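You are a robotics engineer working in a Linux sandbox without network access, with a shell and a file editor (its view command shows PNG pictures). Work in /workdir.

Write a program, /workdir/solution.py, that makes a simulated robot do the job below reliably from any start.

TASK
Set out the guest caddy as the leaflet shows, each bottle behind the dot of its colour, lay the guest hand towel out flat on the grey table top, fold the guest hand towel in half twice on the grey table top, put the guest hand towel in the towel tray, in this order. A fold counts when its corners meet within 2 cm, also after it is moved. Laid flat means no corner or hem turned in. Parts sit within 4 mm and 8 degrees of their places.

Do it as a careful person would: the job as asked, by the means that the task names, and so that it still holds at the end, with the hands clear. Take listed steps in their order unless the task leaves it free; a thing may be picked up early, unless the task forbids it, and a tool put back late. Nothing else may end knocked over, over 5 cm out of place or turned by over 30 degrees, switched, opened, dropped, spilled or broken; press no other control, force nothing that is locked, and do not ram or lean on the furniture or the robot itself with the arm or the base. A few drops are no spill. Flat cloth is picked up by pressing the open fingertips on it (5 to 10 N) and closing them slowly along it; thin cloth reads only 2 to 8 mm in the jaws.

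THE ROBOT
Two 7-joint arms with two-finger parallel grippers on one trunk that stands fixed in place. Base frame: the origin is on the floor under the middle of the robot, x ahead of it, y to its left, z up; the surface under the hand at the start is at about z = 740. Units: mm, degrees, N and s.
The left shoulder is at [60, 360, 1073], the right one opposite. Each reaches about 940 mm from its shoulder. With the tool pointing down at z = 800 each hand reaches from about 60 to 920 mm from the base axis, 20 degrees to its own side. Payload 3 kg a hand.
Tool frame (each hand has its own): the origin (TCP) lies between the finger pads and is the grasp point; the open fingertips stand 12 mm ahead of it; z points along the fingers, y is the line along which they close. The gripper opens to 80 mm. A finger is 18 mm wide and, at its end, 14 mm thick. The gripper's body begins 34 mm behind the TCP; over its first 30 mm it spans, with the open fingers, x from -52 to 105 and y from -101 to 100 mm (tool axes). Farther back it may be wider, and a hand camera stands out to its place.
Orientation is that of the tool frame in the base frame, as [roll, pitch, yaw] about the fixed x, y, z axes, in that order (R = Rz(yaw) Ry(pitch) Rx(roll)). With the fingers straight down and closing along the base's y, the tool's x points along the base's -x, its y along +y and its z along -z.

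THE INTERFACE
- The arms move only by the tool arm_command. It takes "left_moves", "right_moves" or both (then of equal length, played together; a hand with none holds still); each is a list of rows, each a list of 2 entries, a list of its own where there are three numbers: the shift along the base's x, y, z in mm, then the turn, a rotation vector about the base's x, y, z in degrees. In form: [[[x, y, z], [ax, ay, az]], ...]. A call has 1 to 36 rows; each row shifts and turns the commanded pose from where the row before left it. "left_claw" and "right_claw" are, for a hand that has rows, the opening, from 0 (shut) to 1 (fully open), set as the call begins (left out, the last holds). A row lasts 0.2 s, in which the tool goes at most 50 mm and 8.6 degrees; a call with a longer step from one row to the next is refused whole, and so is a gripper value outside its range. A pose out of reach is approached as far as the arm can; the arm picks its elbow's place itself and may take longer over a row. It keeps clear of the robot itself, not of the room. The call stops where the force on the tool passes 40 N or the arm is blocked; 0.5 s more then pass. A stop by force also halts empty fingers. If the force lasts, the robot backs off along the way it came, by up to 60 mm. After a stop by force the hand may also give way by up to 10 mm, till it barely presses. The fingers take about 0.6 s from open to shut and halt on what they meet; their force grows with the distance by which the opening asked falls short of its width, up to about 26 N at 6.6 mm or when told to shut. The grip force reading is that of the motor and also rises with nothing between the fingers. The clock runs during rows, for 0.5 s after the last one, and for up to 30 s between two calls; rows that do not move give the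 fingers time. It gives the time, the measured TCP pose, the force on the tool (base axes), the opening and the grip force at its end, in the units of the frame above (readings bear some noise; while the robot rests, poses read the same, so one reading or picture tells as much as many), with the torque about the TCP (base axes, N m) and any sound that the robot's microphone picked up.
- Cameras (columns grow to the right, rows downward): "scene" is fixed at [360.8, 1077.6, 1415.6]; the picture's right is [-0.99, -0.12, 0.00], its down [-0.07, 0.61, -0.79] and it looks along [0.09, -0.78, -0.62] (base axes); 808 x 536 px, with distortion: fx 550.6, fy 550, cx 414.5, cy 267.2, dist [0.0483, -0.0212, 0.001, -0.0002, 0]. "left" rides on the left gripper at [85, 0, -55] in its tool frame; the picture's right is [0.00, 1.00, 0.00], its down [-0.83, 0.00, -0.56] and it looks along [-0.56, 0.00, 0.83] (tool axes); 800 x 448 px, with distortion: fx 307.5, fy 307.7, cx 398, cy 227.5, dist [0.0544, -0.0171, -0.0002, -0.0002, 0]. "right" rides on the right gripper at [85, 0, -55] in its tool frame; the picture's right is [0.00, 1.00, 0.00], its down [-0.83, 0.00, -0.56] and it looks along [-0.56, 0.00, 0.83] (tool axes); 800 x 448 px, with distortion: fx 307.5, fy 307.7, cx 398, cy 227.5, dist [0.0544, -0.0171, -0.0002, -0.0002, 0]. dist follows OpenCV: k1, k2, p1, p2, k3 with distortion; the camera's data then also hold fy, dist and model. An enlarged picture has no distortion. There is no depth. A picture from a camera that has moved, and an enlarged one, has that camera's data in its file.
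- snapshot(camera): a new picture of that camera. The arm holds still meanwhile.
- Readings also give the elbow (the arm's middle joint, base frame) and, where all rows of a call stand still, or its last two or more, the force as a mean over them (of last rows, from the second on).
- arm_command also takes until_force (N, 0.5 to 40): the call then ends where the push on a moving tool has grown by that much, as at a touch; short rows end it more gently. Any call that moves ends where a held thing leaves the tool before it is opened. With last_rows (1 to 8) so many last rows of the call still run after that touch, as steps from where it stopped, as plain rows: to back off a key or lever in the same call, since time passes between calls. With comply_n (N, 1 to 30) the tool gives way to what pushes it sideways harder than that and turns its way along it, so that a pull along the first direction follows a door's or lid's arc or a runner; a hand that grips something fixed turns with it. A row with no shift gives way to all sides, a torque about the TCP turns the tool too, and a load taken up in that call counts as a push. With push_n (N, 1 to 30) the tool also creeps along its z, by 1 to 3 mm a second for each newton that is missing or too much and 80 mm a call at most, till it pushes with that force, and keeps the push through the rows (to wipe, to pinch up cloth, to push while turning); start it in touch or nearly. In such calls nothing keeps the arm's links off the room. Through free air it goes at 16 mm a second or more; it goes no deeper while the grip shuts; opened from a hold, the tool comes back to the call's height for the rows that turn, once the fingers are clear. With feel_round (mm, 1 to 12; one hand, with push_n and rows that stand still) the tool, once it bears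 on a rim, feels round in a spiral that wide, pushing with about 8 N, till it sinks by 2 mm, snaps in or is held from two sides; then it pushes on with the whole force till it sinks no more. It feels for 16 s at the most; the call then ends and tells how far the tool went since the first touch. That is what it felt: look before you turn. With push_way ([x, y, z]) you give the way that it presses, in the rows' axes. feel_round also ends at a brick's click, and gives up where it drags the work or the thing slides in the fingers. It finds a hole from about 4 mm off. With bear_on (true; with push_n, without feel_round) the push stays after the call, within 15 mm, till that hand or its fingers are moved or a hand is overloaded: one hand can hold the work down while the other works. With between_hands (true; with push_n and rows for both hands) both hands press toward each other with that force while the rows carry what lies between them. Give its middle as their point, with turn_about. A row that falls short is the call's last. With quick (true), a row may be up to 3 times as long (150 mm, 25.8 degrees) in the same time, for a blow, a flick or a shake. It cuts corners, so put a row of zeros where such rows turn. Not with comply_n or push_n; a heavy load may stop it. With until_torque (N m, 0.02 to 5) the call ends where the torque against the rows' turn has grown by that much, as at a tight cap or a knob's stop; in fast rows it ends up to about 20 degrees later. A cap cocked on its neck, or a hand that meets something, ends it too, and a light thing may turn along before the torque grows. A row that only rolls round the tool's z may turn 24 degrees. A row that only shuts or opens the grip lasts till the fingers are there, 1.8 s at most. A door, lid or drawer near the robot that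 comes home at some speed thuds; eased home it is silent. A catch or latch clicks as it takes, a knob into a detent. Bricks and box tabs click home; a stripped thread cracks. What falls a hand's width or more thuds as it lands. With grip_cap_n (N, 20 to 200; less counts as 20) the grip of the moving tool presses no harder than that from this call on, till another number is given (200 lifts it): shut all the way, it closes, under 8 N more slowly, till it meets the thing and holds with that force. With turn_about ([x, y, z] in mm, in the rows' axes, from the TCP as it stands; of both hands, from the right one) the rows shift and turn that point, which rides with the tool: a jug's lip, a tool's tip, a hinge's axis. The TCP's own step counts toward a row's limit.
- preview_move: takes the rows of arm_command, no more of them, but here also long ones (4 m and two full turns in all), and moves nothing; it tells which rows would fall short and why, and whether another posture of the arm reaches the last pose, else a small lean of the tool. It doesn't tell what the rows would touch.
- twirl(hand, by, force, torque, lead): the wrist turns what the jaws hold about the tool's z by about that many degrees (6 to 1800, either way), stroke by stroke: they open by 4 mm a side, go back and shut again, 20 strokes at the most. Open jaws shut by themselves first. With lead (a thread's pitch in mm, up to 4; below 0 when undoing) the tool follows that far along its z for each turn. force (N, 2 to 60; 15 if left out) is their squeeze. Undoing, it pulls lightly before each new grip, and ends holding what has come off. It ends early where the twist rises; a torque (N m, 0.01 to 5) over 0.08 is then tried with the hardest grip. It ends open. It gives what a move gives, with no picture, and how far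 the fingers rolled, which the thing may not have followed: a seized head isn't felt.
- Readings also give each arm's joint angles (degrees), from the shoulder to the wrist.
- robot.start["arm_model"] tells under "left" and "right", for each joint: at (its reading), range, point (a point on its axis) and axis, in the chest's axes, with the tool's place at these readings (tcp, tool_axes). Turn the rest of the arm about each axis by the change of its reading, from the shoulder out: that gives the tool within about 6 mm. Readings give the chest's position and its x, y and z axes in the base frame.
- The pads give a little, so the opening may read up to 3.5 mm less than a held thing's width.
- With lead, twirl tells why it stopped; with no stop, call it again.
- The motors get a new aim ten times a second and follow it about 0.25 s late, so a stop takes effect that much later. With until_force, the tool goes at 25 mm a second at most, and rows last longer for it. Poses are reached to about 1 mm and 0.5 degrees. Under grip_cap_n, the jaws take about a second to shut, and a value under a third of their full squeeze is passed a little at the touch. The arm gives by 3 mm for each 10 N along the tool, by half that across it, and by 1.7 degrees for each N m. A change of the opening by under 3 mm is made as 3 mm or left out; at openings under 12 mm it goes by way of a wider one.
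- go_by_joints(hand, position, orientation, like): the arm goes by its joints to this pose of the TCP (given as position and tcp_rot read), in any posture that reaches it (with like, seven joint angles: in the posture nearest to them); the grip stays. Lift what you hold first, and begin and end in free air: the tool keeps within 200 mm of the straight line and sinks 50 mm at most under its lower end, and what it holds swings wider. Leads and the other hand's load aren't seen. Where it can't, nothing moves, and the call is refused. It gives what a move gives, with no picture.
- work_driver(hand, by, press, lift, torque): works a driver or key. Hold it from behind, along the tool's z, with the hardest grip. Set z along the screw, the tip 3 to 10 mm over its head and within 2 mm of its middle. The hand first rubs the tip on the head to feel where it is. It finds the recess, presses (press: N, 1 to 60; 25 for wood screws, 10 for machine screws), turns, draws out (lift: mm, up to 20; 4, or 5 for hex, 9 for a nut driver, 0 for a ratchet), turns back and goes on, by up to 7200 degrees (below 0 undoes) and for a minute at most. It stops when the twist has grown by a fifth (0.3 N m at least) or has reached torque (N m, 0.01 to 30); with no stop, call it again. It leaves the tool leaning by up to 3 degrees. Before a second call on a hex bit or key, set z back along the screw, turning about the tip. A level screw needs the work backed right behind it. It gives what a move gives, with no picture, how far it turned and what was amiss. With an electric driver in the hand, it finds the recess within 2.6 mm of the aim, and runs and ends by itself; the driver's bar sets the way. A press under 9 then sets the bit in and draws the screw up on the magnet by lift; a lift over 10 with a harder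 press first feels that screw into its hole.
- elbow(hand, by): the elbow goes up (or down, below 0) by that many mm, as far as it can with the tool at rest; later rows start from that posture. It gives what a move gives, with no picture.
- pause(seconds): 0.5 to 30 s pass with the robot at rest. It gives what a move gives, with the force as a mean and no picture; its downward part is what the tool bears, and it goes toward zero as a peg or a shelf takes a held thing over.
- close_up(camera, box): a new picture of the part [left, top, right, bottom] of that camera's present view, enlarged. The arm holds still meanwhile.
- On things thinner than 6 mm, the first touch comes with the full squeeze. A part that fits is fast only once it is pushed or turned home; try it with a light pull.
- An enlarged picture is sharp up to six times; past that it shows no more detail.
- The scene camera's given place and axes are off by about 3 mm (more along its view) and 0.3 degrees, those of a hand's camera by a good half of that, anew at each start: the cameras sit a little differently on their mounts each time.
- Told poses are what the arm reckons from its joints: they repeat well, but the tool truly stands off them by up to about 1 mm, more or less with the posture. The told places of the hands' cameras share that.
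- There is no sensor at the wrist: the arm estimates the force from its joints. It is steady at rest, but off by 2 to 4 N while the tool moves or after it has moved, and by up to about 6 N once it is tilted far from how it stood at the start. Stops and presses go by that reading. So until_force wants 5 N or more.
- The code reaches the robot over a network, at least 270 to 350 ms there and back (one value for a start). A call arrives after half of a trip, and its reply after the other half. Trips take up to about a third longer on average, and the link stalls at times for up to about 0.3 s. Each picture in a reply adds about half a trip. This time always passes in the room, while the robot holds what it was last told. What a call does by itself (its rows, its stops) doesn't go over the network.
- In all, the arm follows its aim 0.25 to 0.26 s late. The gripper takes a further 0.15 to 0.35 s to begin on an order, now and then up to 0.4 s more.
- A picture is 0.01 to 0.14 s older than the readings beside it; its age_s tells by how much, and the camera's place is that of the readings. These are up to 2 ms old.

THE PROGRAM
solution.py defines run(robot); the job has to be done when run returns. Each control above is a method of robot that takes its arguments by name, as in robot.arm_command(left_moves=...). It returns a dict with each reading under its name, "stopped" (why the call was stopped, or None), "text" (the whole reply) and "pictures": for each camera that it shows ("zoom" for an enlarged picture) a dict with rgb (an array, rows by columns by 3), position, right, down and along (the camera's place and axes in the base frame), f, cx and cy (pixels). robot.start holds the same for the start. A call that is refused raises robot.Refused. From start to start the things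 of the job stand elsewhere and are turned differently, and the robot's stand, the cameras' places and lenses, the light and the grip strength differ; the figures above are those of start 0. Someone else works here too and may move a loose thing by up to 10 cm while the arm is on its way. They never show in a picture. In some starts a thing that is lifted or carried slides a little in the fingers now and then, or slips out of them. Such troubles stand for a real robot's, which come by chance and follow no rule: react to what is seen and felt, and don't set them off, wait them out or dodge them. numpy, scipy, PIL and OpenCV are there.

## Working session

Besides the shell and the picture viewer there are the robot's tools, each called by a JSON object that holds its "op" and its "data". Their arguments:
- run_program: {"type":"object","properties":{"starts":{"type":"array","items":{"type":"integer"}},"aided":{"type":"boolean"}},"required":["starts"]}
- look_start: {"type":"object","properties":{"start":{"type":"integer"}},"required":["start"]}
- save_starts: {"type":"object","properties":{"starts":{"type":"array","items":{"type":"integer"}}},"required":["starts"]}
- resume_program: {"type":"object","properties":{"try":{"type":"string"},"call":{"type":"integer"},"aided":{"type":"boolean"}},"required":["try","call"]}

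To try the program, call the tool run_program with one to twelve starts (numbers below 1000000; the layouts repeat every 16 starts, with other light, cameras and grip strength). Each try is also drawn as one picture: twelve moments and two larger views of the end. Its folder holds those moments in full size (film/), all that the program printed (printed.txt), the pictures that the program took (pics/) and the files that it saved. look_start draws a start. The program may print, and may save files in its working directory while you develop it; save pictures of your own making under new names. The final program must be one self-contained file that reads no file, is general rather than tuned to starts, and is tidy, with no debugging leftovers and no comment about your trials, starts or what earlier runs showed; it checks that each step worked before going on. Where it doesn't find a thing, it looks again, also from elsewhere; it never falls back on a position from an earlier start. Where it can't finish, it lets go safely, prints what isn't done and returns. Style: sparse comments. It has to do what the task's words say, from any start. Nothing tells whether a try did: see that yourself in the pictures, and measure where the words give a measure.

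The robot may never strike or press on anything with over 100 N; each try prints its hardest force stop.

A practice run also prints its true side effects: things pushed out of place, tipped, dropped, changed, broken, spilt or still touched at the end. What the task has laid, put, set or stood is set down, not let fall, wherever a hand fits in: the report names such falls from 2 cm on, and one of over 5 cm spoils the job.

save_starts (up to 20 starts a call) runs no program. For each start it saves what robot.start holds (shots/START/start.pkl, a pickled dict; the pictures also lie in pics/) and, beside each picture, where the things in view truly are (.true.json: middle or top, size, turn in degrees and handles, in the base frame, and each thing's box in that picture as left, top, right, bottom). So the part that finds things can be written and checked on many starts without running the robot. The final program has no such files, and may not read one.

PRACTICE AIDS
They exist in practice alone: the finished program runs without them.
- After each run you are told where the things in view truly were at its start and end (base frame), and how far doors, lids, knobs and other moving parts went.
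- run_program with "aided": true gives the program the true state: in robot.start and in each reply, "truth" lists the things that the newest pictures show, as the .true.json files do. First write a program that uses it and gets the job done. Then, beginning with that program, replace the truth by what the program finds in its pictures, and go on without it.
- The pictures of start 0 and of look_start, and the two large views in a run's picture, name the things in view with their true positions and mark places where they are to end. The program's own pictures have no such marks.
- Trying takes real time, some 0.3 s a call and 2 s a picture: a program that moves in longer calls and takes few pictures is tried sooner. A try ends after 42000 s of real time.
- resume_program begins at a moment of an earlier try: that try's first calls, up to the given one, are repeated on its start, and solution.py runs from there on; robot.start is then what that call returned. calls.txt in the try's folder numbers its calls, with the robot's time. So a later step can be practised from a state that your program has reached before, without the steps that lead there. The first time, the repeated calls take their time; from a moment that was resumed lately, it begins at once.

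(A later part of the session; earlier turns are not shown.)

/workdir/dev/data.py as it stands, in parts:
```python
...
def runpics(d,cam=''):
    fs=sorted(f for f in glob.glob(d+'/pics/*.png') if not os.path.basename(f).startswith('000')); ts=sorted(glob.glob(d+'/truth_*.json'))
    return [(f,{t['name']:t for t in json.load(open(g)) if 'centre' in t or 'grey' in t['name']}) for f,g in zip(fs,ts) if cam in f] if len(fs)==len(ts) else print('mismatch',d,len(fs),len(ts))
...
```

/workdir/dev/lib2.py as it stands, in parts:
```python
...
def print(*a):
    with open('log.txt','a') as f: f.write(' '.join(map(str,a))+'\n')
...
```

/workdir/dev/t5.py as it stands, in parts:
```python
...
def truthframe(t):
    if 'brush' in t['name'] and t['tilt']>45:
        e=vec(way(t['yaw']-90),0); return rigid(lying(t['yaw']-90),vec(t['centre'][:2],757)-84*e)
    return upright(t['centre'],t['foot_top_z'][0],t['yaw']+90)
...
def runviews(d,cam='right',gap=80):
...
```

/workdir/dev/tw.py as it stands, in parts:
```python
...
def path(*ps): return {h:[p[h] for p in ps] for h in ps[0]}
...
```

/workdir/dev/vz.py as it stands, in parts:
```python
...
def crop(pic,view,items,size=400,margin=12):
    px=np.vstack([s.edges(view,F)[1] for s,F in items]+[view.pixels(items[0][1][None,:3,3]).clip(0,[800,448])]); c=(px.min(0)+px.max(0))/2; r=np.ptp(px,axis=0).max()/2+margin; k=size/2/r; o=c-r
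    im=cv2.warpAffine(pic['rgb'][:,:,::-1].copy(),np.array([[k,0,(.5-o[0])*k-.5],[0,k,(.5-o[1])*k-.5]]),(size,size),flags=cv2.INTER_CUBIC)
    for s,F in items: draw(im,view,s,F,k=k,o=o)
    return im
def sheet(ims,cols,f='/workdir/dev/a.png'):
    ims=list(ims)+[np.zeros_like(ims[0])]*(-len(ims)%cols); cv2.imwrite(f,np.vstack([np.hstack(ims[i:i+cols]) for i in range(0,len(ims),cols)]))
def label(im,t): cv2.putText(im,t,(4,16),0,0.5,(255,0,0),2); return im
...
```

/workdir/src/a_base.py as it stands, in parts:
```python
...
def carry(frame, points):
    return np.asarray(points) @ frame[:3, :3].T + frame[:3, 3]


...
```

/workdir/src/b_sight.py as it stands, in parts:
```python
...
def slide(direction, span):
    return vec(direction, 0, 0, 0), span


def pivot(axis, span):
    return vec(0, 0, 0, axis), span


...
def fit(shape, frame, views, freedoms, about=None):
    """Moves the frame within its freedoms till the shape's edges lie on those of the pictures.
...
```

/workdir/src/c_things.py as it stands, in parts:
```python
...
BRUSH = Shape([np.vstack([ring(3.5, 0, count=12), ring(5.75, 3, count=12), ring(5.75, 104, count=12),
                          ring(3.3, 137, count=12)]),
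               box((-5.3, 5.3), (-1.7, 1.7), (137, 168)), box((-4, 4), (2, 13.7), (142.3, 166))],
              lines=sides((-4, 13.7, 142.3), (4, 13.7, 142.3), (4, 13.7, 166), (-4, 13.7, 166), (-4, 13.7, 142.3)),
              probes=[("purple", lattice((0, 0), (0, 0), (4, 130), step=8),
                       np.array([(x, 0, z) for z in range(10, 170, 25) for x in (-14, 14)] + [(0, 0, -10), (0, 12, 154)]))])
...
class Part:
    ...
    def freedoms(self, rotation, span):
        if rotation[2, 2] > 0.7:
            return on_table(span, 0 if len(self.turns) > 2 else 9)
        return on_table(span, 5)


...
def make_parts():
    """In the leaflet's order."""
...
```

```bash
cd /workdir; cat src/e_caddy.py
```

```text
# ---------------------------------------------------------------- the caddy

Plan = namedtuple("Plan", "cost hand pick place goal")
HOVER, CARRY = 70.0, 125.0
NUDGES = [(0, 0), (0, 0), (0, 1), (0, -1), (1, 0.4), (-1, -0.4), (1, -0.8), (-1, 0.8)]


class Caddy:
    def __init__(self, bench):
        self.bench, self.arms, self.eyes, self.parts = bench, bench.arms, bench.eyes, bench.parts
        self.brush, self.dish, self.soap = self.parts[4:]

    def read_dots(self, view):
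        hues = view.hue[view.index(view.pixels(carry(self.bench.caddy, DOTS)))]
        order = min(itertools.permutations(range(3)),
                    key=lambda order: sum(abs(wrap(hues[i] - COLOURS[c][0])) for i, c in zip(order, BOTTLE_COLOURS)))
        for part, i in zip(self.parts, order):
            part.seat = vec(BOTTLE_HOLE_X, DOTS[i][1], CADDY_FLOOR)

    def seat(self, part):
        return self.bench.caddy @ rigid(np.eye(3), part.seat)

    # ---- seeing

    def refit(self, part, view):
        frame, score = fit(part.shape, part.frame, [view], part.freedoms(part.frame, 8), part.middle())
        good = score > 0.4 and part.shape.matches(view, frame) > 0.5
        part.frame = frame if good else None
        return good

    def detect(self, part, view):
        middle = self.bench.caddy[:2, 3]
        spots = lattice(((self.bench.edge or 150) - 30, middle[0] + 130), (middle[1] - 350, middle[1] + 620), step=4)
        if self.bench.leaflet is not None:
            local = carry(np.linalg.inv(self.bench.leaflet), at_height(spots, TABLE))
            spots = spots[(local[:, 0] < 0) | (np.abs(local[:, 1]) > 260)]
        best = 0.45, None
        for z, rotations in part.rests:
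            for score, colour, frame in search(part.shape, [view], spots, z, rotations, part.freedoms(rotations[0], 8)):
                if colour > 0.6 and score > best[0]:
                    best = score, frame
            if best[0] > 0.6 and part is not self.brush:
                break
        part.frame = best[1]

    def note_rest(self):
        frame = self.brush.frame
        if frame is not None and frame[2, 2] < 0.7 and frame[2, 3] > TABLE + 12:
            self.bench.rest = [Block(carry(frame, (0, 0, z)), TABLE + top, (half, 16), heading(frame[:, 2]))
                               for z, top, half in ((60, 6, 40), (27, 18, 7), (93, 18, 7))]

    def survey(self, view=None):
        """Brings the places of all loose parts up to date."""
        lost = [part for part in self.parts if not part.home]
        for shift in ((-100, 0), (-20, -170), (-60, 220), (-200, 0), (-60, 450)):
            view = view or self.bench.look_at(self.bench.caddy[:2, 3] + shift)
            if shift == (-100, 0):
                self.bench.spot_caddy(view)
                self.bench.spot_cloth(view)
            for part in lost:
                if part.frame is None or not self.refit(part, view.without(self.taller(part))):
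                    self.detect(part, view)
            lost, view = [part for part in lost if part.frame is None], None
            if not lost:
                break
        self.note_rest()

    def taller(self, part):
        top = part.block(part.frame).top
        return [body for p in self.parts if p.frame is not None and p.block(p.frame).top > top + 12 for body in p.bodies()]

    def is_home(self, part, view):
        seat = self.seat(part) @ upright((0, 0), -3 * (part is self.soap))
        freedoms = [pivot(axis, 4) for axis in np.eye(3)[:2]] if part is self.brush else part.freedoms(seat, 4)
        frame, score = fit(part.shape, seat, [view], freedoms + [slide((0, 0, 1), 2)])
        error = frame[:3, 3] - seat[:3, 3]
        part.home = score > 0.3 and norm(error[:2]) < 4 and abs(error[2]) < 5
        part.frame = seat if part.home else None
        return part.home

    # ---- planning

    def holds(self, hand, part, frame, grip, gap, blocks):
        """(cost, pose, frame) for each way to hold the part there with this grip."""
        found = []
        for angle in part.turns:
            turned = frame @ upright((0, 0), 0, angle)
            pose = pose_of(hand, turned @ grip)
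            cost = strain(hand, pose) + strain(hand, moved(pose, z=HOVER)) + 0.05 * norm(pose[4:])
            if cost < math.inf and norm(pose[4:]) < 88:
                cost += crowding(pose, gap, blocks, [part.block(frame)])
                found.append((cost, pose, turned))
        return [hold for hold in found if hold[0] < math.inf]

    def options(self, part, start, goals, blocks):
        found = []
        for hand, (extra, grip) in itertools.product(HANDS, part.grips):
            picks = self.holds(hand, part, start, grip, part.spread, blocks)
            if not picks:
                continue
            places = [hold for goal in goals for hold in self.holds(hand, part, goal, grip, part.width + 9, blocks)]
            yaw = self.arms.pose(hand)[3]
            plans = [Plan(extra + first + second + 0.03 * abs(pick[3] - place[3]) + 0.02 * abs(pick[3] - yaw)
                          + 30 * (hand == "left"), hand, pick, place, goal)
                     for first, pick, _ in picks for second, place, goal in places]
            found += sorted(plans, key=lambda plan: plan.cost)[:3]
        return sorted(found, key=lambda plan: plan.cost)

    def checked(self, plans):
        for plan in plans[:10]:
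            hand, hover = plan.hand, moved(plan.pick, z=HOVER)
            self.bench.park(OTHER[hand])
            path = self.arms.route(hand, self.arms.pose(hand), hover, 900) + [plan.pick]
            path += self.arms.route(hand, plan.pick, plan.place, max(plan.pick[2], plan.place[2]) + CARRY)
            if self.arms.can_follow({hand: path}):
                return plan
        return None

    def free_frames(self, part, blocks):
        """Frames on the open table from which the part can be put into the caddy."""
        middle = self.bench.caddy[:2, 3]
        spots = lattice(((self.bench.edge or 300) + 80, middle[0] + 60), (middle[1] - 260, middle[1] + 360), step=30)
        room = np.min([block.beside(spots) for block in blocks], 0)
        ease = np.minimum(room, 75) - 0.3 * np.abs(norm(spots - SHOULDER["right"][:2], axis=1) - 520).clip(130)
        frames, chosen = [], []
        for spot in spots[np.argsort(-ease)]:
            if len(chosen) < 6 and all(norm(spot - other) > 55 for other in chosen):
                chosen.append(spot)
                if part is self.brush:
                    frames += [rigid(lying(a), vec(spot - 84 * way(a), TABLE + 5.7)) for a in range(0, 360, 30)]
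                else:
                    frames += [upright(spot, TABLE, a) for a in range(0, 180, 180 if len(part.turns) > 2 else 45)]
        rated = []
        for frame in frames:
            points = np.vstack([carry(frame, body) for body in part.shape.bodies])
            points = np.vstack([points, carry(frame, lattice((0, 0), (0, 0), (0, part.height)))])
            clear = min(block.distance(points) for block in blocks)
            plans = self.options(part, frame, [self.seat(part)], blocks) if clear > 10 else []
            rated += [(plans[0].cost - min(clear, 25), frame)] if plans else []
        return [frame for _, frame in sorted(rated, key=lambda r: r[0])[:8]]

    def plan(self, part):
        """A plan, and whether it ends in the caddy or on a better spot of the table."""
        blocks = self.bench.blocks(part) + [Heap(self.bench.cloth, TABLE + 20, 9)]
        plan = self.checked(self.options(part, part.frame, [self.seat(part)], blocks))
        if plan:
            return plan, True
        return self.checked(self.options(part, part.frame, self.free_frames(part, blocks), blocks)), False

    # ---- handling

    def pick(self, part, plan):
        arms, hand, before = self.arms, plan.hand, part.frame
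        arms.travel(hand, moved(plan.pick, z=HOVER), gap=80)
        view = self.eyes.look(hand)
        if not self.refit(part, view.without(self.taller(part))):
            return False
        pose = pose_of(hand, part.frame @ np.linalg.inv(before) @ frame_of(plan.pick))
        arms.move(hand, moved(pose, z=45), moved(pose, z=45), moved(pose, z=45), gap=part.spread)
        arms.move(hand, pose, step=8, until_force=10)
        if arms.pose(hand)[2] < pose[2] + 3:
            arms.settle(hand, pose)
            arms.hold([hand], gap=0, grip_cap_n=20)
            if self.holding(part, hand):
                part.frame = None
                return True
        self.let_go(part, hand)
        return False

    def holding(self, part, hand):
        return 0.5 * part.width < self.arms.gap(hand) < part.width + 7

    def let_go(self, part, hand):
        self.arms.hold([hand], gap=max(self.arms.gap(hand), 0) + 9)
        pose = self.arms.pose(hand)
        if norm(pose[4:]) > 45:
            pose[:3] -= 32 * axes(pose)[:, 2]
        self.arms.move(hand, pose, moved(pose, z=85 - 0.5 * norm(pose[4:])), step=25)
        self.arms.hold([hand], gap=80)

    def gauge(self, part, hand, held, view):
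        """The part's frame in the tool's, as this picture shows it; None if it doesn't."""
        tool = self.arms.frame(hand)
        x, y, z = tool[:3, :3].T
        best = 0.3, None
        for slip, swing in ((0, 4), (0, 20), (14, 12), (26, 12)):
            freedoms = [slide(x, 4), slide(z, 7 if slip else 4), pivot(y, swing), slide(y, 1.5)]
            if part in (self.dish, self.soap):
                freedoms[2:] = [pivot(y, swing), pivot(x, swing + 2), slide(y, 1.5)]
            frame, score = fit(part.shape, upright((0, 0), -slip) @ tool @ held, [view], freedoms, tool[:3, 3])
            if score > best[0]:
                best = score, np.linalg.inv(tool) @ frame
            if score > 0.55:
                break
        return best[1]

    def gauge_brush(self, hand, held):
        """The held brush is seen end-on by its own hand's camera, so the other one looks at it."""
        arms, other = self.arms, OTHER[hand]
        shown = vec(540, 170 * SIDE[hand], 1040, -180 * SIDE[hand], 60, 0)
        arms.travel(hand, shown, 1020, step=40)
        middle = carry(arms.frame(hand) @ held, (0, 0, 90))
        arms.travel(other, looking(middle, 370, 90 * SIDE[hand], 64), 1080)
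        seen = self.gauge(self.brush, hand, held, self.eyes.look(other))
        self.bench.park(other)
        if seen is None:
            return None
        slip = carry(held @ np.linalg.inv(seen), np.zeros(3))
        return rigid(seen[:3, :3], seen[:3, 3] + seen[:3, :3] @ held[:3, :3].T @ slip * (norm(slip) < 4.5))

    def lower(self, hand, pose, force=6):
        """Gives the height above the pose at which the hand came to a stop."""
        self.arms.move(hand, moved(pose, z=-2.5), step=4, until_force=force)
        return self.arms.pose(hand)[2] - pose[2]

    def insert(self, part, plan, held):
        arms, hand = self.arms, plan.hand
        place = np.linalg.inv(self.bench.caddy) @ plan.goal
        height = max(plan.pick[2], plan.place[2]) + CARRY
        if part is self.brush:
            held = self.gauge_brush(hand, held)
        if held is None or not arms.travel(hand, moved(plan.place, z=height - plan.place[2]), height, step=40):
            return False
        for attempt, nudge in enumerate([(0, 0)] + NUDGES):
            if not self.holding(part, hand):
                return False
            if attempt < 3:
                view = self.eyes.look(hand)
                if part is not self.brush:
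                    held = self.gauge(part, hand, held, view)
                    if held is None:
                        return False
                    before = self.bench.caddy
                    self.bench.spot_caddy(view, [carry(arms.frame(hand) @ held, body) for body in part.shape.bodies])
                    if norm((self.bench.caddy - before)[:2, 3]) > 15:
                        level = pose_of(hand, self.bench.caddy @ place @ np.linalg.inv(held))
                        arms.travel(hand, moved(level, z=height - level[2]), height)
            pose = pose_of(hand, self.bench.caddy @ place @ np.linalg.inv(held))
            pose = moved(pose, vec(nudge) * (1.4 if part is self.dish else 2.8))
            above = moved(pose, z=part.rim + (7 if attempt else 14))
            arms.move(hand, moved(above, z=max(arms.pose(hand)[2] - above[2], 0)), above, above, step=30)
            arms.settle(hand, above)
            if attempt:
                short = self.lower(hand, pose)
                if 3 < short < part.rim - 5 or short > part.rim + 4:
                    short = self.lower(hand, pose, 9)
                if short < (6 if part is self.soap else 3.5):
                    return True
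                arms.move(hand, above)
        return False

    def set_down(self, hand, pose):
        self.arms.travel(hand, moved(pose, z=35), max(self.arms.pose(hand)[2], pose[2] + CARRY), step=40)
        self.lower(hand, pose, 8)

    def put_in(self, part):
        plan, direct = self.plan(part)
        if not plan or not self.pick(part, plan):
            return plan is not None
        arms, hand = self.arms, plan.hand
        taken, held = arms.pose(hand), np.linalg.inv(frame_of(plan.place)) @ plan.goal
        arms.move(hand, moved(taken, z=25), step=12)
        done = direct and self.holding(part, hand) and self.insert(part, plan, held)
        if not done and self.holding(part, hand):
            self.set_down(hand, taken if direct else plan.place)
        self.let_go(part, hand)
        if done:
            view = self.eyes.look(hand)
            self.bench.spot_caddy(view, [carry(self.seat(part), body) for body in part.shape.bodies])
            self.is_home(part, view)
        return True

    def set_out(self):
        view = self.bench.get_bearings()
        self.read_dots(view)
        for part in self.parts:
            for _ in range(6):
                if part.home:
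                    break
                self.survey(view)
                view = None
                if part.frame is None or not self.put_in(part):
                    break
        return [part.name for part in self.parts if not part.home]
```

```bash
cd /workdir; cat dev/dbg.py dev/c3.py dev/c4.py; cat dev/vz.py dev/t5.py dev/data.py dev/mont.py; cat dev/fake.py
```

```text
import time
np.set_printoptions(suppress=True,precision=1,linewidth=200)
def log(*a):
    with open('log.txt','a') as f: f.write(' '.join(map(str,a))+'\n')
class Spy:
    def __init__(s,r): s._r=r; s.start=r.start; s.Refused=r.Refused; s.truth={}; s.n=0; s.t=0; s.note(r.start)
    def note(s,r):
        for t in r.get('truth') or []:
            if 'centre' in t or t['name']=='grey table top': s.truth[t['name']]=t
        s.seen=[t['name'] for t in r.get('truth') or []]
    def __getattr__(s,n):
        f=getattr(s._r,n)
        def g(**k):
            try: r=f(**k)
            except s.Refused as e:
                log('  REFUSED',n,e); raise
            s.n+=1; s.t=r.get('t',s.t)
            if 'pictures' in r and r['pictures']:
                s.note(r)
                if r.get('truth'):
                    import json; json.dump(r['truth'],open(f'truth_{s.n:03d}.json','w'))
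            if n=='preview_move':
                if 'every row is' not in r['text']: log('  PREVIEW',s.n,r['text'][:260])
            elif r.get('stopped'): log('  STOP',s.n,s.t,r['stopped'][:160])
            for a in r:
                if 'out of reach' in a: log('  SHORT',s.n,s.t,a,r[a])
            return r
        return g

def guarded(f):
    def run(robot):
        global SPY
        SPY=Spy(robot)
        try: f(SPY)
        except Exception:
            import traceback; log('CRASH',traceback.format_exc()[-900:])
    return run
NAMES={'green bottle':'guest shampoo bottle','yellow bottle':'guest conditioner bottle','pink bottle':'guest lotion bottle','beaker':'guest beaker','toothbrush':'guest toothbrush','soap dish':'guest soap dish','soap':'guest soap'}
SPY=None
def short(a):
    if isinstance(a,Part): return a.name
    if isinstance(a,Plan): return f'Plan({a.cost:.0f} {a.hand} {a.pick.round()} {a.place.round()})'
    if isinstance(a,np.ndarray) and a.shape==(4,4): return f'F{a[:3,3]}{Rotation.from_matrix(a[:3,:3]).as_euler("xyz",degrees=True)}'
    if isinstance(a,(View,Shape)): return '.'
    if isinstance(a,(list,tuple)): return '['+' '.join(map(short,a[:4]))+']'
    if isinstance(a,(float,np.floating)): return f'{a:.2f}'
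    return str(a)
def tr(n):
    t=SPY.truth.get(NAMES.get(n,n)); return t and f"T{t['centre'][:2]} z{t['foot_top_z'][0]} tilt{t['tilt']} yaw{t['yaw']}"+('' if NAMES.get(n,n) in SPY.seen else '?')
LAST=[]
_fit=fit
def fit(*a,**k):
    r=_fit(*a,**k); LAST.append(round(r[1],2)); return r
def trace(cls,name,extra=lambda s,*a:'',args=True):
    f=getattr(cls,name)
    def g(s,*a,**k):
        n=len(LAST); t0=time.process_time(); r=f(s,*a,**k); dt=time.process_time()-t0
        log(SPY.n,SPY.t,name,*(short(x) for x in a if args or isinstance(x,Part)),'->',short(r),LAST[n:][:5] or '',extra(s,*a),f'cpu{dt:.0f}' if dt>2 else ''); return r
    setattr(cls,name,g)
def err(s,p,*a):
    t=SPY.truth.get(NAMES[p.name]); return 'None '+str(tr(p.name)) if p.frame is None or not t else f'err{p.middle()-t["centre"]}'
def trace_caddy():
    trace(Caddy,'detect',err); trace(Caddy,'plan'); trace(Caddy,'pick',lambda s,p,pl:f'gap {s.arms.gap(pl.hand)} {tr(p.name)}',False)
    trace(Caddy,'gauge',lambda s,p,h,held,v:f'from {short(held)} gap {s.arms.gap(h)} {tr(p.name)}',False); trace(Caddy,'gauge_brush',args=False); trace(Caddy,'lower',args=False)
    trace(Caddy,'is_home',lambda s,p,v:f'{tr(p.name)} seat{s.seat(p)[:2,3]} caddy{s.bench.caddy[:2,3]} {tr("guest caddy")}'); trace(Caddy,'set_down'); trace(Caddy,'set_out')
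    trace(Bench,'get_bearings',lambda s:f'{short(s.caddy)} {short(s.leaflet)} {short(s.tray)} {s.edge}')
    f=Caddy.refit
    def refit(s,p,v):
        r=f(s,p,v)
        if not r or v.eye[2]<1100: log(SPY.n,'  refit',p.name,r,LAST[-1],err(s,p))
        return r
    Caddy.refit=refit
    f2=Bench.spot_caddy
    def sc(s,*a):
        n=len(LAST); r=f2(s,*a); t=SPY.truth.get('guest caddy')
        if len(LAST)>n+1 or LAST[-1]<.6: log(SPY.n,'  spot_caddy',r,LAST[n:],t and s.caddy is not None and s.caddy[:2,3]-t['centre'][:2])
        return r
    Bench.spot_caddy=sc
@guarded
def run(robot):
    trace_caddy()
    b=Bench(robot); c=Caddy(b); c.set_out(); b.look_at(b.caddy[:2,3]-(10,0),330)
    for p in c.parts:
        t=SPY.truth[NAMES[p.name]]; log('FINAL',p.name,p.home,vec(t['centre'][:2])-SPY.truth['guest caddy']['centre'][:2]-p.seat[:2],tr(p.name))
import sys; sys.path.insert(0,'/workdir/dev')
from data import *
import time
np.set_printoptions(suppress=True,precision=2,linewidth=220)
for f in sorted(glob.glob('/workdir/src/[a-c]_*.py')): exec(open(f).read())
def draw(im,view,shape,frame,col=(0,0,255),k=1,o=(0,0)):
    _,px,_,_=shape.edges(view,frame)
    for p in px: cv2.circle(im,tuple(np.int32(((p-o+.5)*k-.5)*16).tolist()),12,col,-1,cv2.LINE_AA,4)
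def crop(pic,view,items,size=400,margin=12):
    px=np.vstack([s.edges(view,F)[1] for s,F in items]+[view.pixels(items[0][1][None,:3,3]).clip(0,[800,448])]); c=(px.min(0)+px.max(0))/2; r=np.ptp(px,axis=0).max()/2+margin; k=size/2/r; o=c-r
    im=cv2.warpAffine(pic['rgb'][:,:,::-1].copy(),np.array([[k,0,(.5-o[0])*k-.5],[0,k,(.5-o[1])*k-.5]]),(size,size),flags=cv2.INTER_CUBIC)
    for s,F in items: draw(im,view,s,F,k=k,o=o)
    return im
def sheet(ims,cols,f='/workdir/dev/a.png'):
    ims=list(ims)+[np.zeros_like(ims[0])]*(-len(ims)%cols); cv2.imwrite(f,np.vstack([np.hstack(ims[i:i+cols]) for i in range(0,len(ims),cols)]))
def label(im,t): cv2.putText(im,t,(4,16),0,0.5,(255,0,0),2); return im
def tool(st,h): return rigid(Rotation.from_euler('xyz',st[h+'_tcp_rot'],degrees=True).as_matrix(),st[h+'_position'])
exec(open('/workdir/dev/vz.py').read())
NAMES={'green bottle':'guest shampoo bottle','yellow bottle':'guest conditioner bottle','pink bottle':'guest lotion bottle','beaker':'guest beaker','toothbrush':'guest toothbrush','soap dish':'guest soap dish','soap':'guest soap'}
def truthframe(t):
    if 'brush' in t['name'] and t['tilt']>45:
        e=vec(way(t['yaw']-90),0); return rigid(lying(t['yaw']-90),vec(t['centre'][:2],757)-84*e)
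    return upright(t['centre'],t['foot_top_z'][0],t['yaw']+90)
class R0:
    def __init__(s,st): s.start=st
def eyes_of(s): return Eyes(Arms(R0(shot(s)[0])))
def runviews(d,cam='right',gap=80):
    E=eyes_of(int(d.split('start')[1]))
    for f,T in runpics(d,cam):
        p=loadpic(f); h='left' if 'left' in f else 'right'; v=View(p,E.tint[h],E.shift[h]); v.pic=p; v.name=f[-30:].replace('/pics/',' ').replace('_right.png',''); v.T=T
        v.tool=v.camera@np.linalg.inv(np.linalg.inv(E.arms.frame(h))@E.first[h].camera)
        if gap:
            for fg in np.split(fingers(gap),2): v.hide(carry(v.tool,fg))
        yield v
import json,glob,cv2,numpy as np,re,os,pickle
def loadpic(f):
    p=json.load(open(f[:-4]+'.json')); p['rgb']=cv2.imread(f)[:,:,::-1].copy(); return p
def runpics(d,cam=''):
    fs=sorted(f for f in glob.glob(d+'/pics/*.png') if not os.path.basename(f).startswith('000')); ts=sorted(glob.glob(d+'/truth_*.json'))
    return [(f,{t['name']:t for t in json.load(open(g)) if 'centre' in t or 'grey' in t['name']}) for f,g in zip(fs,ts) if cam in f] if len(fs)==len(ts) else print('mismatch',d,len(fs),len(ts))
def shot(s):
    st=pickle.load(open(f'/workdir/shots/{s}/start.pkl','rb')); T={}
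    for f in glob.glob(f'/workdir/shots/{s}/pics/*.true.json'):
        for t in json.load(open(f))['things']:
            if 'centre' in t or 'grey' in t['name']: T[t['name']]=t
    return st,T
SHOTS=sorted(int(s) for s in os.listdir('/workdir/shots'))
import sys,cv2,numpy as np
out=sys.argv[1]; cols=int(sys.argv[2]); sc=float(sys.argv[3]); fs=sys.argv[4:]
ims=[cv2.imread(f) for f in fs]
h=max(i.shape[0] for i in ims); w=max(i.shape[1] for i in ims)
rows=(len(ims)+cols-1)//cols
M=np.zeros((rows*h,cols*w,3),np.uint8)
for k,i in enumerate(ims):
    i=i.copy(); cv2.putText(i,'/'.join(fs[k].split('/')[-3:])[-36:],(5,20),0,0.6,(0,0,255),2)
    M[k//cols*h:k//cols*h+i.shape[0],k%cols*w:k%cols*w+i.shape[1]]=i
cv2.imwrite(out,cv2.resize(M,None,fx=sc,fy=sc,interpolation=cv2.INTER_AREA))
# kinematic stand-in: catches Python errors and shows the plans
import sys,copy; sys.path.insert(0,'/workdir/dev')
from data import *
for f in sorted(glob.glob('/workdir/src/*.py')): exec(compile(open(f).read(),f,'exec'))
np.set_printoptions(suppress=True,precision=0,linewidth=200)
from layouts import things
NAMES={'green bottle':'guest shampoo bottle','yellow bottle':'guest conditioner bottle','pink bottle':'guest lotion bottle','beaker':'guest beaker','toothbrush':'guest toothbrush','soap dish':'guest soap dish','soap':'guest soap'}
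def truthframe(t):
    if 'brush' in t['name'] and t['tilt']>45:
        e=vec(way(t['yaw']-90),0); return rigid(lying(t['yaw']-90),vec(t['centre'][:2],757)-84*e)
    return upright(t['centre'],t['foot_top_z'][0],t['yaw']+90)
class Fake:
    class Refused(Exception): pass
    def __init__(s,n):
        s.start=shot(n)[0]; s.now={k:v for k,v in s.start.items() if k!='pictures'}; s.T={}; s.t=0; s.F={}; s.held={}
        for k in range(n%16,48,16): s.T.update(things(k))
    def frame(s,h): return rigid(Rotation.from_euler('xyz',s.now[h+'_tcp_rot'],degrees=True).as_matrix(),s.now[h+'_position'])
    def arm_command(s,**k):
        s.now=dict(s.now,stopped=None)
        for h in HANDS:
            if h+'_moves' not in k: continue
            F=s.frame(h); assert 0<len(k[h+'_moves'])<=36; s.t+=1+.2*len(k[h+'_moves'])
            if h+'_claw' in k:
                assert 0<=k[h+'_claw']<=1; s.now[h+'_finger_gap']=80*k[h+'_claw']; s.held.pop(h,None)
                if k[h+'_claw']==0:
                    s.now[h+'_finger_gap']=4
                    for p in s.parts:
                        if p.name in s.F and p.block(s.F[p.name]).distance(F[None,:3,3])<22 and p is s.cur: s.held[h]=p,np.linalg.inv(F)@s.F[p.name]; s.now[h+'_finger_gap']=p.width
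            for d,r in k[h+'_moves']:
                assert norm(d)<=50 and norm(r)<=8.6,(d,r); F=rigid(turn(*r)@F[:3,:3],F[:3,3]+d)
            s.now[h+'_position']=F[:3,3].tolist(); s.now[h+'_tcp_rot']=Rotation.from_matrix(F[:3,:3]).as_euler('xyz',degrees=True).tolist()
            if h in s.held:
                G=F@s.held[h][1]; G[2,3]=max(G[2,3],745.7 if G[2,2]<.7 else 740); s.F[s.held[h][0].name]=G
        return s.now
    def preview_move(s,**k): return {'text':'every row is in reach'}
    def snapshot(s,camera):
        p=dict(s.start['pictures'][camera]); F0=rigid(Rotation.from_euler('xyz',s.start[camera+'_tcp_rot'],degrees=True).as_matrix(),s.start[camera+'_position']); M=s.frame(camera)@np.linalg.inv(F0)
        p['position']=carry(M,p['position'])
        for a in('right','down','along'): p[a]=M[:3,:3]@p[a]
        return {'pictures':{camera:p}}
if __name__=='__main__':
  _fit,_search=fit,search
  for n in map(int,sys.argv[1:]):
    fit,search=_fit,_search
    R=Fake(n); b=Bench(R); R.parts=b.parts; T=R.T; R.F={p.name:truthframe(T[NAMES[p.name]]) for p in b.parts if NAMES[p.name] in T}
    for h in 'right','left': b.spot_cloth(b.eyes.first[h]); cl=b.cloth if h=='right' else np.vstack([cl,b.cloth])
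    b.cloth=cl; b.spot_cloth=lambda v:0
    def fit(shape,F,views,fr,about=None):
        for p in b.parts:
            if p.shape is shape: return R.F[p.name],.8
        return F,.8
    def search(shape,views,spots,z,rots,fr,least=0,tries=0):
        if shape is CADDY: return [(.8,1,upright(T['guest caddy']['centre']))]
        if shape is LEAFLET: t=T.get('caddy leaflet'); return [(.8,1,upright(vec(t['centre'][:2])-96.5*way(t['yaw']+90),740,t['yaw']+90))] if t else []
        if shape is TABLE_EDGE: return [(.8,1,upright((T['grey table top']['top'][0]-350,0)))]
        if shape is TRAY: t=T['towel tray']; return [(.8,1,upright(t['centre'],740,t['yaw']+90))]
        return [(.8,1,R.F[p.name]) for p in b.parts if p.shape is shape and p.name in R.F]
    Shape.matches=lambda *a:1
    c=Caddy(b); f=c.plan; c.read_dots=lambda v:[setattr(p,'seat',vec(36.5,y,8)) for p,y in zip(b.parts,(98,54,10))]
    def plan(p):
        R.cur=p; t0=time.time(); pl,d=f(p)
        if not pl or pl.cost>55 or not d or pl.hand=='left': print('  ',p.name,d,pl and (round(pl.cost),pl.hand,pl.pick,pl.place),round(time.time()-t0))
        return pl,d
    import time; c.plan=plan; print(n); print('  =>',c.set_out(),round(R.t))
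```

```bash
cd /workdir; for s in 16 23 24 28 30 31; do echo == $s; grep -v "STOP.*changed by as much\|FINAL\| lower -> \(-\?[0-3]\.\)" runs/017_start$s/log.txt | grep -i "toothbrush" | sed 's/  */ /g' | cut -c1-200 | head -12; done
```

```text
== 16
4 5.6 detect toothbrush . -> None [0.4, 0.78, 0.44, 0.31, 0.68] err[-3.3 1.3 -4. ] cpu7
121 229.5 plan toothbrush -> [Plan(80 right [ 326. -183. 766. 84. -2. -15.] [ 540. -370. 755. 60. -8. -13.]) False] cpu3
123 refit toothbrush False 0.35 None T[326.0, -206.0] z750.0 tilt90 yaw-6.0
123 237.2 pick toothbrush -> False [0.35] gap 80.0 T[326.0, -206.0] z750.0 tilt90 yaw-6.0 
125 242.1 detect toothbrush . -> None [0.41, 0.7, 0.59, 0.42, 0.56] err[-2.4 1.3 -4. ] cpu5
126 242.1 plan toothbrush -> [Plan(80 right [ 326. -183. 766. 84. -2. -15.] [ 540. -370. 755. 60. -8. -13.]) False] cpu2
128 refit toothbrush False 0.32 None T[326.0, -206.0] z750.0 tilt90 yaw-6.0
128 253.9 pick toothbrush -> False [0.32] gap 80.0 T[326.0, -206.0] z750.0 tilt90 yaw-6.0 
130 258.9 detect toothbrush . -> None [0.42, 0.65, 0.65, 0.4, 0.61] err[-2.3 1.4 -4. ] cpu5
131 258.9 plan toothbrush -> [Plan(80 right [ 326. -183. 766. 84. -1. -15.] [ 540. -370. 755. 60. -8. -13.]) False] cpu2
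133 refit toothbrush False 0.33 None T[326.0, -206.0] z750.0 tilt90 yaw-6.0
133 271.3 pick toothbrush -> False [0.33] gap 80.0 T[326.0, -206.0] z750.0 tilt90 yaw-6.0 
== 23
4 6.0 detect toothbrush . -> None [0.38, 0.76, 0.74, 0.39, 0.72] err[-1.5 -2.9 -4. ] cpu7
110 191.3 plan toothbrush -> [Plan(17 right [ 391. -324. 758. 93. -1. 15.] [ 676. -364. 899. 90. 0. -75.]) True] 
112 refit toothbrush False 0.3 None T[390.0, -254.0] z750.0 tilt90 yaw3.0
112 196.7 pick toothbrush -> False [0.3] gap 79.8 T[390.0, -254.0] z750.0 tilt90 yaw3.0 
114 201.8 detect toothbrush . -> None [0.44, 0.66, 0.45, 0.46, 0.56] err[-1.3 -2.7 -4. ] cpu5
115 201.8 plan toothbrush -> [Plan(16 right [ 393. -324. 758. 93. -1. 15.] [ 677. -364. 899. 90. 0. -75.]) True] 
117 refit toothbrush False 0.37 None T[390.0, -254.0] z750.0 tilt90 yaw3.0
117 211.8 pick toothbrush -> False [0.37] gap 79.8 T[390.0, -254.0] z750.0 tilt90 yaw3.0 
119 217.4 detect toothbrush . -> None [0.43, 0.61, 0.66, 0.4, 0.55] err[-1.5 -3.1 -4. ] cpu4
120 217.4 plan toothbrush -> [Plan(16 right [ 391. -324. 758. 92. -1. 15.] [ 677. -364. 899. 90. 0. -75.]) True] 
122 refit toothbrush False 0.32 None T[390.0, -254.0] z750.0 tilt90 yaw3.0
122 226.9 pick toothbrush -> False [0.32] gap 79.8 T[390.0, -254.0] z750.0 tilt90 yaw3.0 
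== 24
4 7.3 detect toothbrush . -> None [0.42, 0.72, 0.7, 0.39, 0.42] err[-0.6 -0.4 -4. ] cpu5
135 233.6 plan toothbrush -> [Plan(6 right [ 394. -447. 758. 90. -0. 15.] [ 678. -413. 899. 90. 0. -75.]) True] 
137 refit toothbrush False 0.39 None T[394.0, -379.0] z750.0 tilt90 yaw1.0
137 239.1 pick toothbrush -> False [0.39] gap 80.2 T[394.0, -379.0] z750.0 tilt90 yaw1.0 
139 244.2 detect toothbrush . -> None [0.41, 0.46, 0.59, 0.42, 0.38] err[-0. 0.2 -4. ] cpu4
140 244.2 plan toothbrush -> [Plan(6 right [ 394. -446. 758. 90. 0. 15.] [ 678. -412. 899. 90. 0. -75.]) True] 
142 refit toothbrush False 0.36 None T[394.0, -379.0] z750.0 tilt90 yaw1.0
142 253.4 pick toothbrush -> False [0.36] gap 80.2 T[394.0, -379.0] z750.0 tilt90 yaw1.0 
144 258.8 detect toothbrush . -> None [0.39, 0.4, 0.6, 0.4, 0.39] err[-0.3 -0.6 -4. ] cpu4
145 258.8 plan toothbrush -> [Plan(6 right [ 394. -447. 758. 90. 0. 15.] [ 677. -413. 899. 90. 0. -75.]) True] 
147 refit toothbrush False 0.35 None T[394.0, -379.0] z750.0 tilt90 yaw1.0
147 267.7 pick toothbrush -> False [0.35] gap 80.2 T[394.0, -379.0] z750.0 tilt90 yaw1.0 
== 28
4 6.8 detect toothbrush . -> None [0.46, 0.49, 0.8, 0.43, 0.78] err[-2.6 0.3 -4. ] cpu7
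108 188.5 plan toothbrush -> [Plan(85 right [ 335. -233. 766. 67. -6. -14.] [ 600. -501. 755. 60. -8. -13.]) False] cpu2
110 refit toothbrush False 0.3 None T[328.0, -253.0] z750.0 tilt90 yaw-23.0
110 195.2 pick toothbrush -> False [0.3] gap 79.6 T[328.0, -253.0] z750.0 tilt90 yaw-23.0 
112 199.7 detect toothbrush . -> None [0.44, 0.68, 0.49, 0.42, 0.56] err[-1.4 0.2 -4. ] cpu5
113 199.7 plan toothbrush -> [Plan(85 right [ 335. -232. 766. 67. -6. -14.] [ 600. -501. 755. 60. -8. -13.]) False] cpu2
115 refit toothbrush False 0.35 None T[328.0, -253.0] z750.0 tilt90 yaw-23.0
115 211.8 pick toothbrush -> False [0.35] gap 79.6 T[328.0, -253.0] z750.0 tilt90 yaw-23.0 
117 216.4 detect toothbrush . -> None [0.46, 0.5, 0.68, 0.46, 0.56] err[-1.5 0.2 -4. ] cpu5
118 216.4 plan toothbrush -> [Plan(85 right [ 335. -233. 766. 67. -6. -14.] [ 600. -501. 755. 60. -8. -13.]) False] 
120 refit toothbrush False 0.37 None T[328.0, -253.0] z750.0 tilt90 yaw-23.0
120 227.9 pick toothbrush -> False [0.37] gap 79.6 T[328.0, -253.0] z750.0 tilt90 yaw-23.0 
== 30
4 6.5 detect toothbrush . -> None [0.37, 0.67, 0.66, 0.34, 0.4] err[-2.1 -0.6 -4. ] cpu6
106 198.5 plan toothbrush -> [Plan(91 right [ 285. -192. 767. 89. -1. -30.] [ 435. -450. 756. 90. -0. -30.]) False] cpu3
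108 refit toothbrush False 0.3 None T[287.0, -214.0] z750.0 tilt90 yaw0.0
108 206.8 pick toothbrush -> False [0.3] gap 79.8 T[287.0, -214.0] z750.0 tilt90 yaw0.0 
110 212.1 detect toothbrush . -> None [0.32, 0.37, 0.48, 0.3, 0.33] err[-2.6 -0.8 -4. ] cpu4
111 212.1 plan toothbrush -> [Plan(91 right [ 285. -193. 767. 89. -1. -30.] [ 435. -450. 756. 90. -0. -30.]) False] cpu3
113 refit toothbrush False 0.3 None T[287.0, -214.0] z750.0 tilt90 yaw0.0
113 224.7 pick toothbrush -> False [0.3] gap 79.8 T[287.0, -214.0] z750.0 tilt90 yaw0.0 
115 230.2 detect toothbrush . -> None [0.37, 0.33, 0.39, 0.31, 0.48] err[ -6. -2.4 -15.3] cpu4
115 230.2 plan toothbrush -> [None False] cpu2
182 359.2 set_out -> [toothbrush soap dish] [0.15, 0.16, 0.2, 0.15, 0.8] cpu49
== 31
4 6.4 detect toothbrush . -> None [0.43, 0.71, 0.51, 0.43, 0.44] err[-0.7 -2.2 -4. ] cpu9
106 191.0 plan toothbrush -> [Plan(80 right [ 394. -323. 766. 67. -6. -14.] [ 449. -524. 755. 60. -8. -13.]) False] cpu3
108 refit toothbrush False 0.34 None T[386.0, -341.0] z750.0 tilt90 yaw-22.0
108 199.3 pick toothbrush -> False [0.34] gap 79.8 T[386.0, -341.0] z750.0 tilt90 yaw-22.0 
110 203.8 detect toothbrush . -> None [0.46, 0.42, 0.68, 0.44, 0.59] err[-0.9 -1.7 -4. ] cpu5
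111 203.8 plan toothbrush -> [Plan(80 right [ 394. -322. 766. 67. -6. -14.] [ 449. -523. 755. 60. -8. -13.]) False] cpu2
113 refit toothbrush False 0.27 None T[386.0, -341.0] z750.0 tilt90 yaw-22.0
113 216.5 pick toothbrush -> False [0.27] gap 79.8 T[386.0, -341.0] z750.0 tilt90 yaw-22.0 
115 221.1 detect toothbrush . -> None [0.44, 0.64, 0.45, 0.45, 0.54] err[-1. -1.8 -4. ] cpu5
116 221.1 plan toothbrush -> [Plan(80 right [ 394. -323. 766. 67. -6. -14.] [ 682. -553. 755. 60. -8. -13.]) False] 
118 refit toothbrush False 0.33 None T[386.0, -341.0] z750.0 tilt90 yaw-22.0
118 233.0 pick toothbrush -> False [0.33] gap 79.8 T[386.0, -341.0] z750.0 tilt90 yaw-22.0 
```

```bash
cd /workdir; cat > dev/t8.py <<'E'
exec(open('/workdir/dev/t5.py').read())
P=make_parts(); p=P[4]; ims=[]
for s,call in ((16,123),(23,112),(24,137),(28,110),(30,108),(31,108)):
    d=f'runs/017_start{s}'
    ts=sorted(glob.glob(d+'/truth_*.json')); k=[i for i,t in enumerate(ts) if f'{call:03d}' in t][0]
    fs=runpics(d); f,T=fs[k]
    v=[v for v in runviews(d,os.path.basename(f))][0]
    F=truthframe(T['guest toothbrush']); F2,sc=fit(BRUSH,F,[v],p.freedoms(F,8),carry(F,(0,0,84)))
    print(s,sc,F2[:3,3]-F[:3,3],T['guest toothbrush'])
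    ims.append(label(crop(v.pic,v,[(BRUSH,F2)],500),f'{s} {sc:.2f}'))
sheet(ims,3)
E
python dev/t8.py
```

```text
16 0.3568790164867468 [-0.43 -1.51  0.  ] {'name': 'guest toothbrush', 'centre': [326.0, -206.0, 761.0], 'size': [18.0, 12.0, 168.0], 'yaw': -6.0, 'tilt': 90, 'foot_top_z': [750.0, 771.0]}
23 0.3015981424124683 [ 4.9 -2.6  0. ] {'name': 'guest toothbrush', 'centre': [390.0, -254.0, 761.0], 'size': [18.0, 12.0, 168.0], 'yaw': 3.0, 'tilt': 90, 'foot_top_z': [750.0, 771.0]}
24 0.38884942566042435 [-0.01  5.57  0.  ] {'name': 'guest toothbrush', 'centre': [394.0, -379.0, 761.0], 'size': [18.0, 12.0, 168.0], 'yaw': 1.0, 'tilt': 90, 'foot_top_z': [750.0, 771.0]}
28 0.3669078273668501 [ 1.56 -1.27  0.  ] {'name': 'guest toothbrush', 'centre': [328.0, -253.0, 761.0], 'size': [18.0, 12.0, 168.0], 'yaw': -23.0, 'tilt': 90, 'foot_top_z': [750.0, 771.0]}
30 0.2912829315809723 [ 2.13 -2.81  0.  ] {'name': 'guest toothbrush', 'centre': [287.0, -214.0, 761.0], 'size': [18.0, 12.0, 168.0], 'yaw': 0.0, 'tilt': 90, 'foot_top_z': [750.0, 771.0]}
31 0.3294959197785616 [ 2.51 -2.33  0.  ] {'name': 'guest toothbrush', 'centre': [386.0, -341.0, 761.0], 'size': [18.0, 12.0, 168.0], 'yaw': -22.0, 'tilt': 90, 'foot_top_z': [750.0, 771.0]}
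```

View /workdir/dev/a.png

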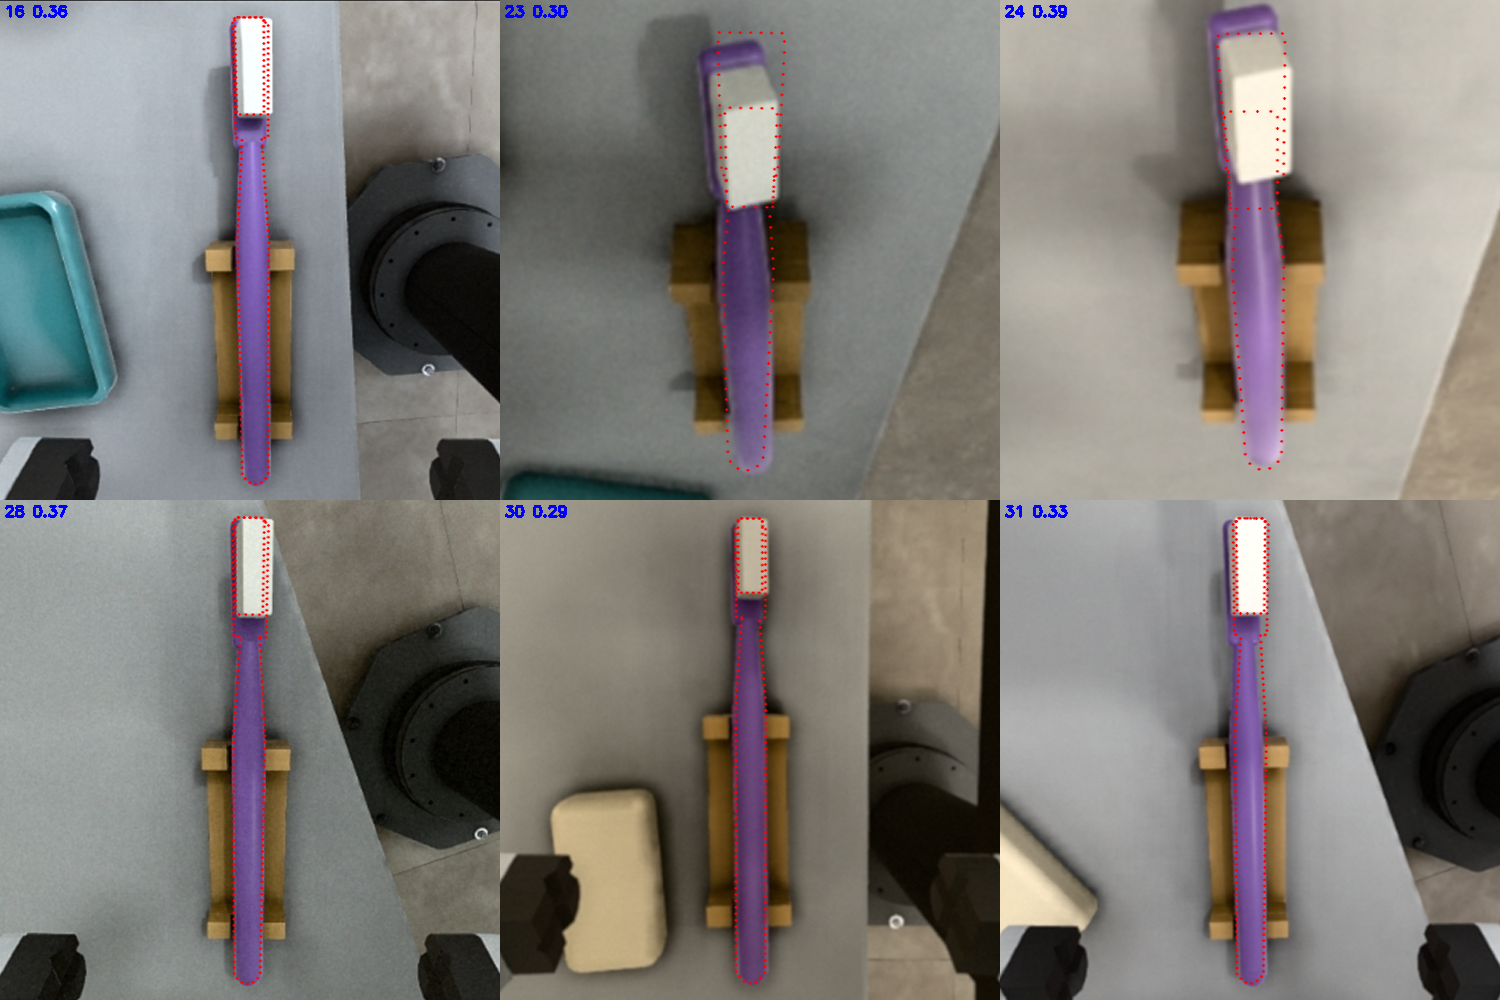

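```bash
cd /workdir; cat > dev/t8.py <<'E'
exec(open('/workdir/dev/t5.py').read())
P=make_parts(); p=P[4]; ims=[]
for s,call in ((16,123),(23,112),(24,137),(28,110),(30,108),(31,108)):
    d=f'runs/017_start{s}'
    ts=sorted(glob.glob(d+'/truth_*.json')); k=[i for i,t in enumerate(ts) if f'{call:03d}' in t][0]
    fs=runpics(d); f,T=fs[k]
    v=[v for v in runviews(d,os.path.basename(f))][0]
    F=truthframe(T['guest toothbrush']); ax=F[:3,2]
    F2,sc=fit(BRUSH,F,[v],p.freedoms(F,5)+[pivot(ax,20)],carry(F,(0,0,84)))
    F2,sc2=fit(BRUSH,F2,[v],p.freedoms(F,2)+[pivot(ax,5),slide((0,0,1),3),pivot(F[:3,0],2)],carry(F2,(0,0,84)))
    print(s,sc,sc2,carry(F2,(0,0,84))-carry(F,(0,0,84)),Rotation.from_matrix(F[:3,:3].T@F2[:3,:3]).as_rotvec(degrees=True))
    ims.append(label(crop(v.pic,v,[(BRUSH,F2)],500),f'{s} {sc2:.2f}'))
sheet(ims,3)
E
python dev/t8.py
```

```text
16 0.6038022520040257 0.6702727437986338 [-0.64 -1.46  0.37] [ 0.56  0.01 13.81]
23 0.5483200334693623 0.6514083601165407 [ 2.89 -3.8   1.29] [ 0.25  0.56 15.53]
24 0.5602550690583786 0.617571549532526 [ 0.   -2.48  1.26] [ 0.48  0.2  15.4 ]
28 0.670236722156374 0.7706271165985658 [ 1.59 -0.57  2.13] [-1.14  0.2  12.28]
30 0.5428371846130711 0.5905340036288582 [ 1.   -2.44  1.15] [-0.34  0.09 15.08]
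31 0.6391786212303517 0.7009211544297059 [ 1.8  -1.68  1.64] [-0.14 -0.01 13.23]
```

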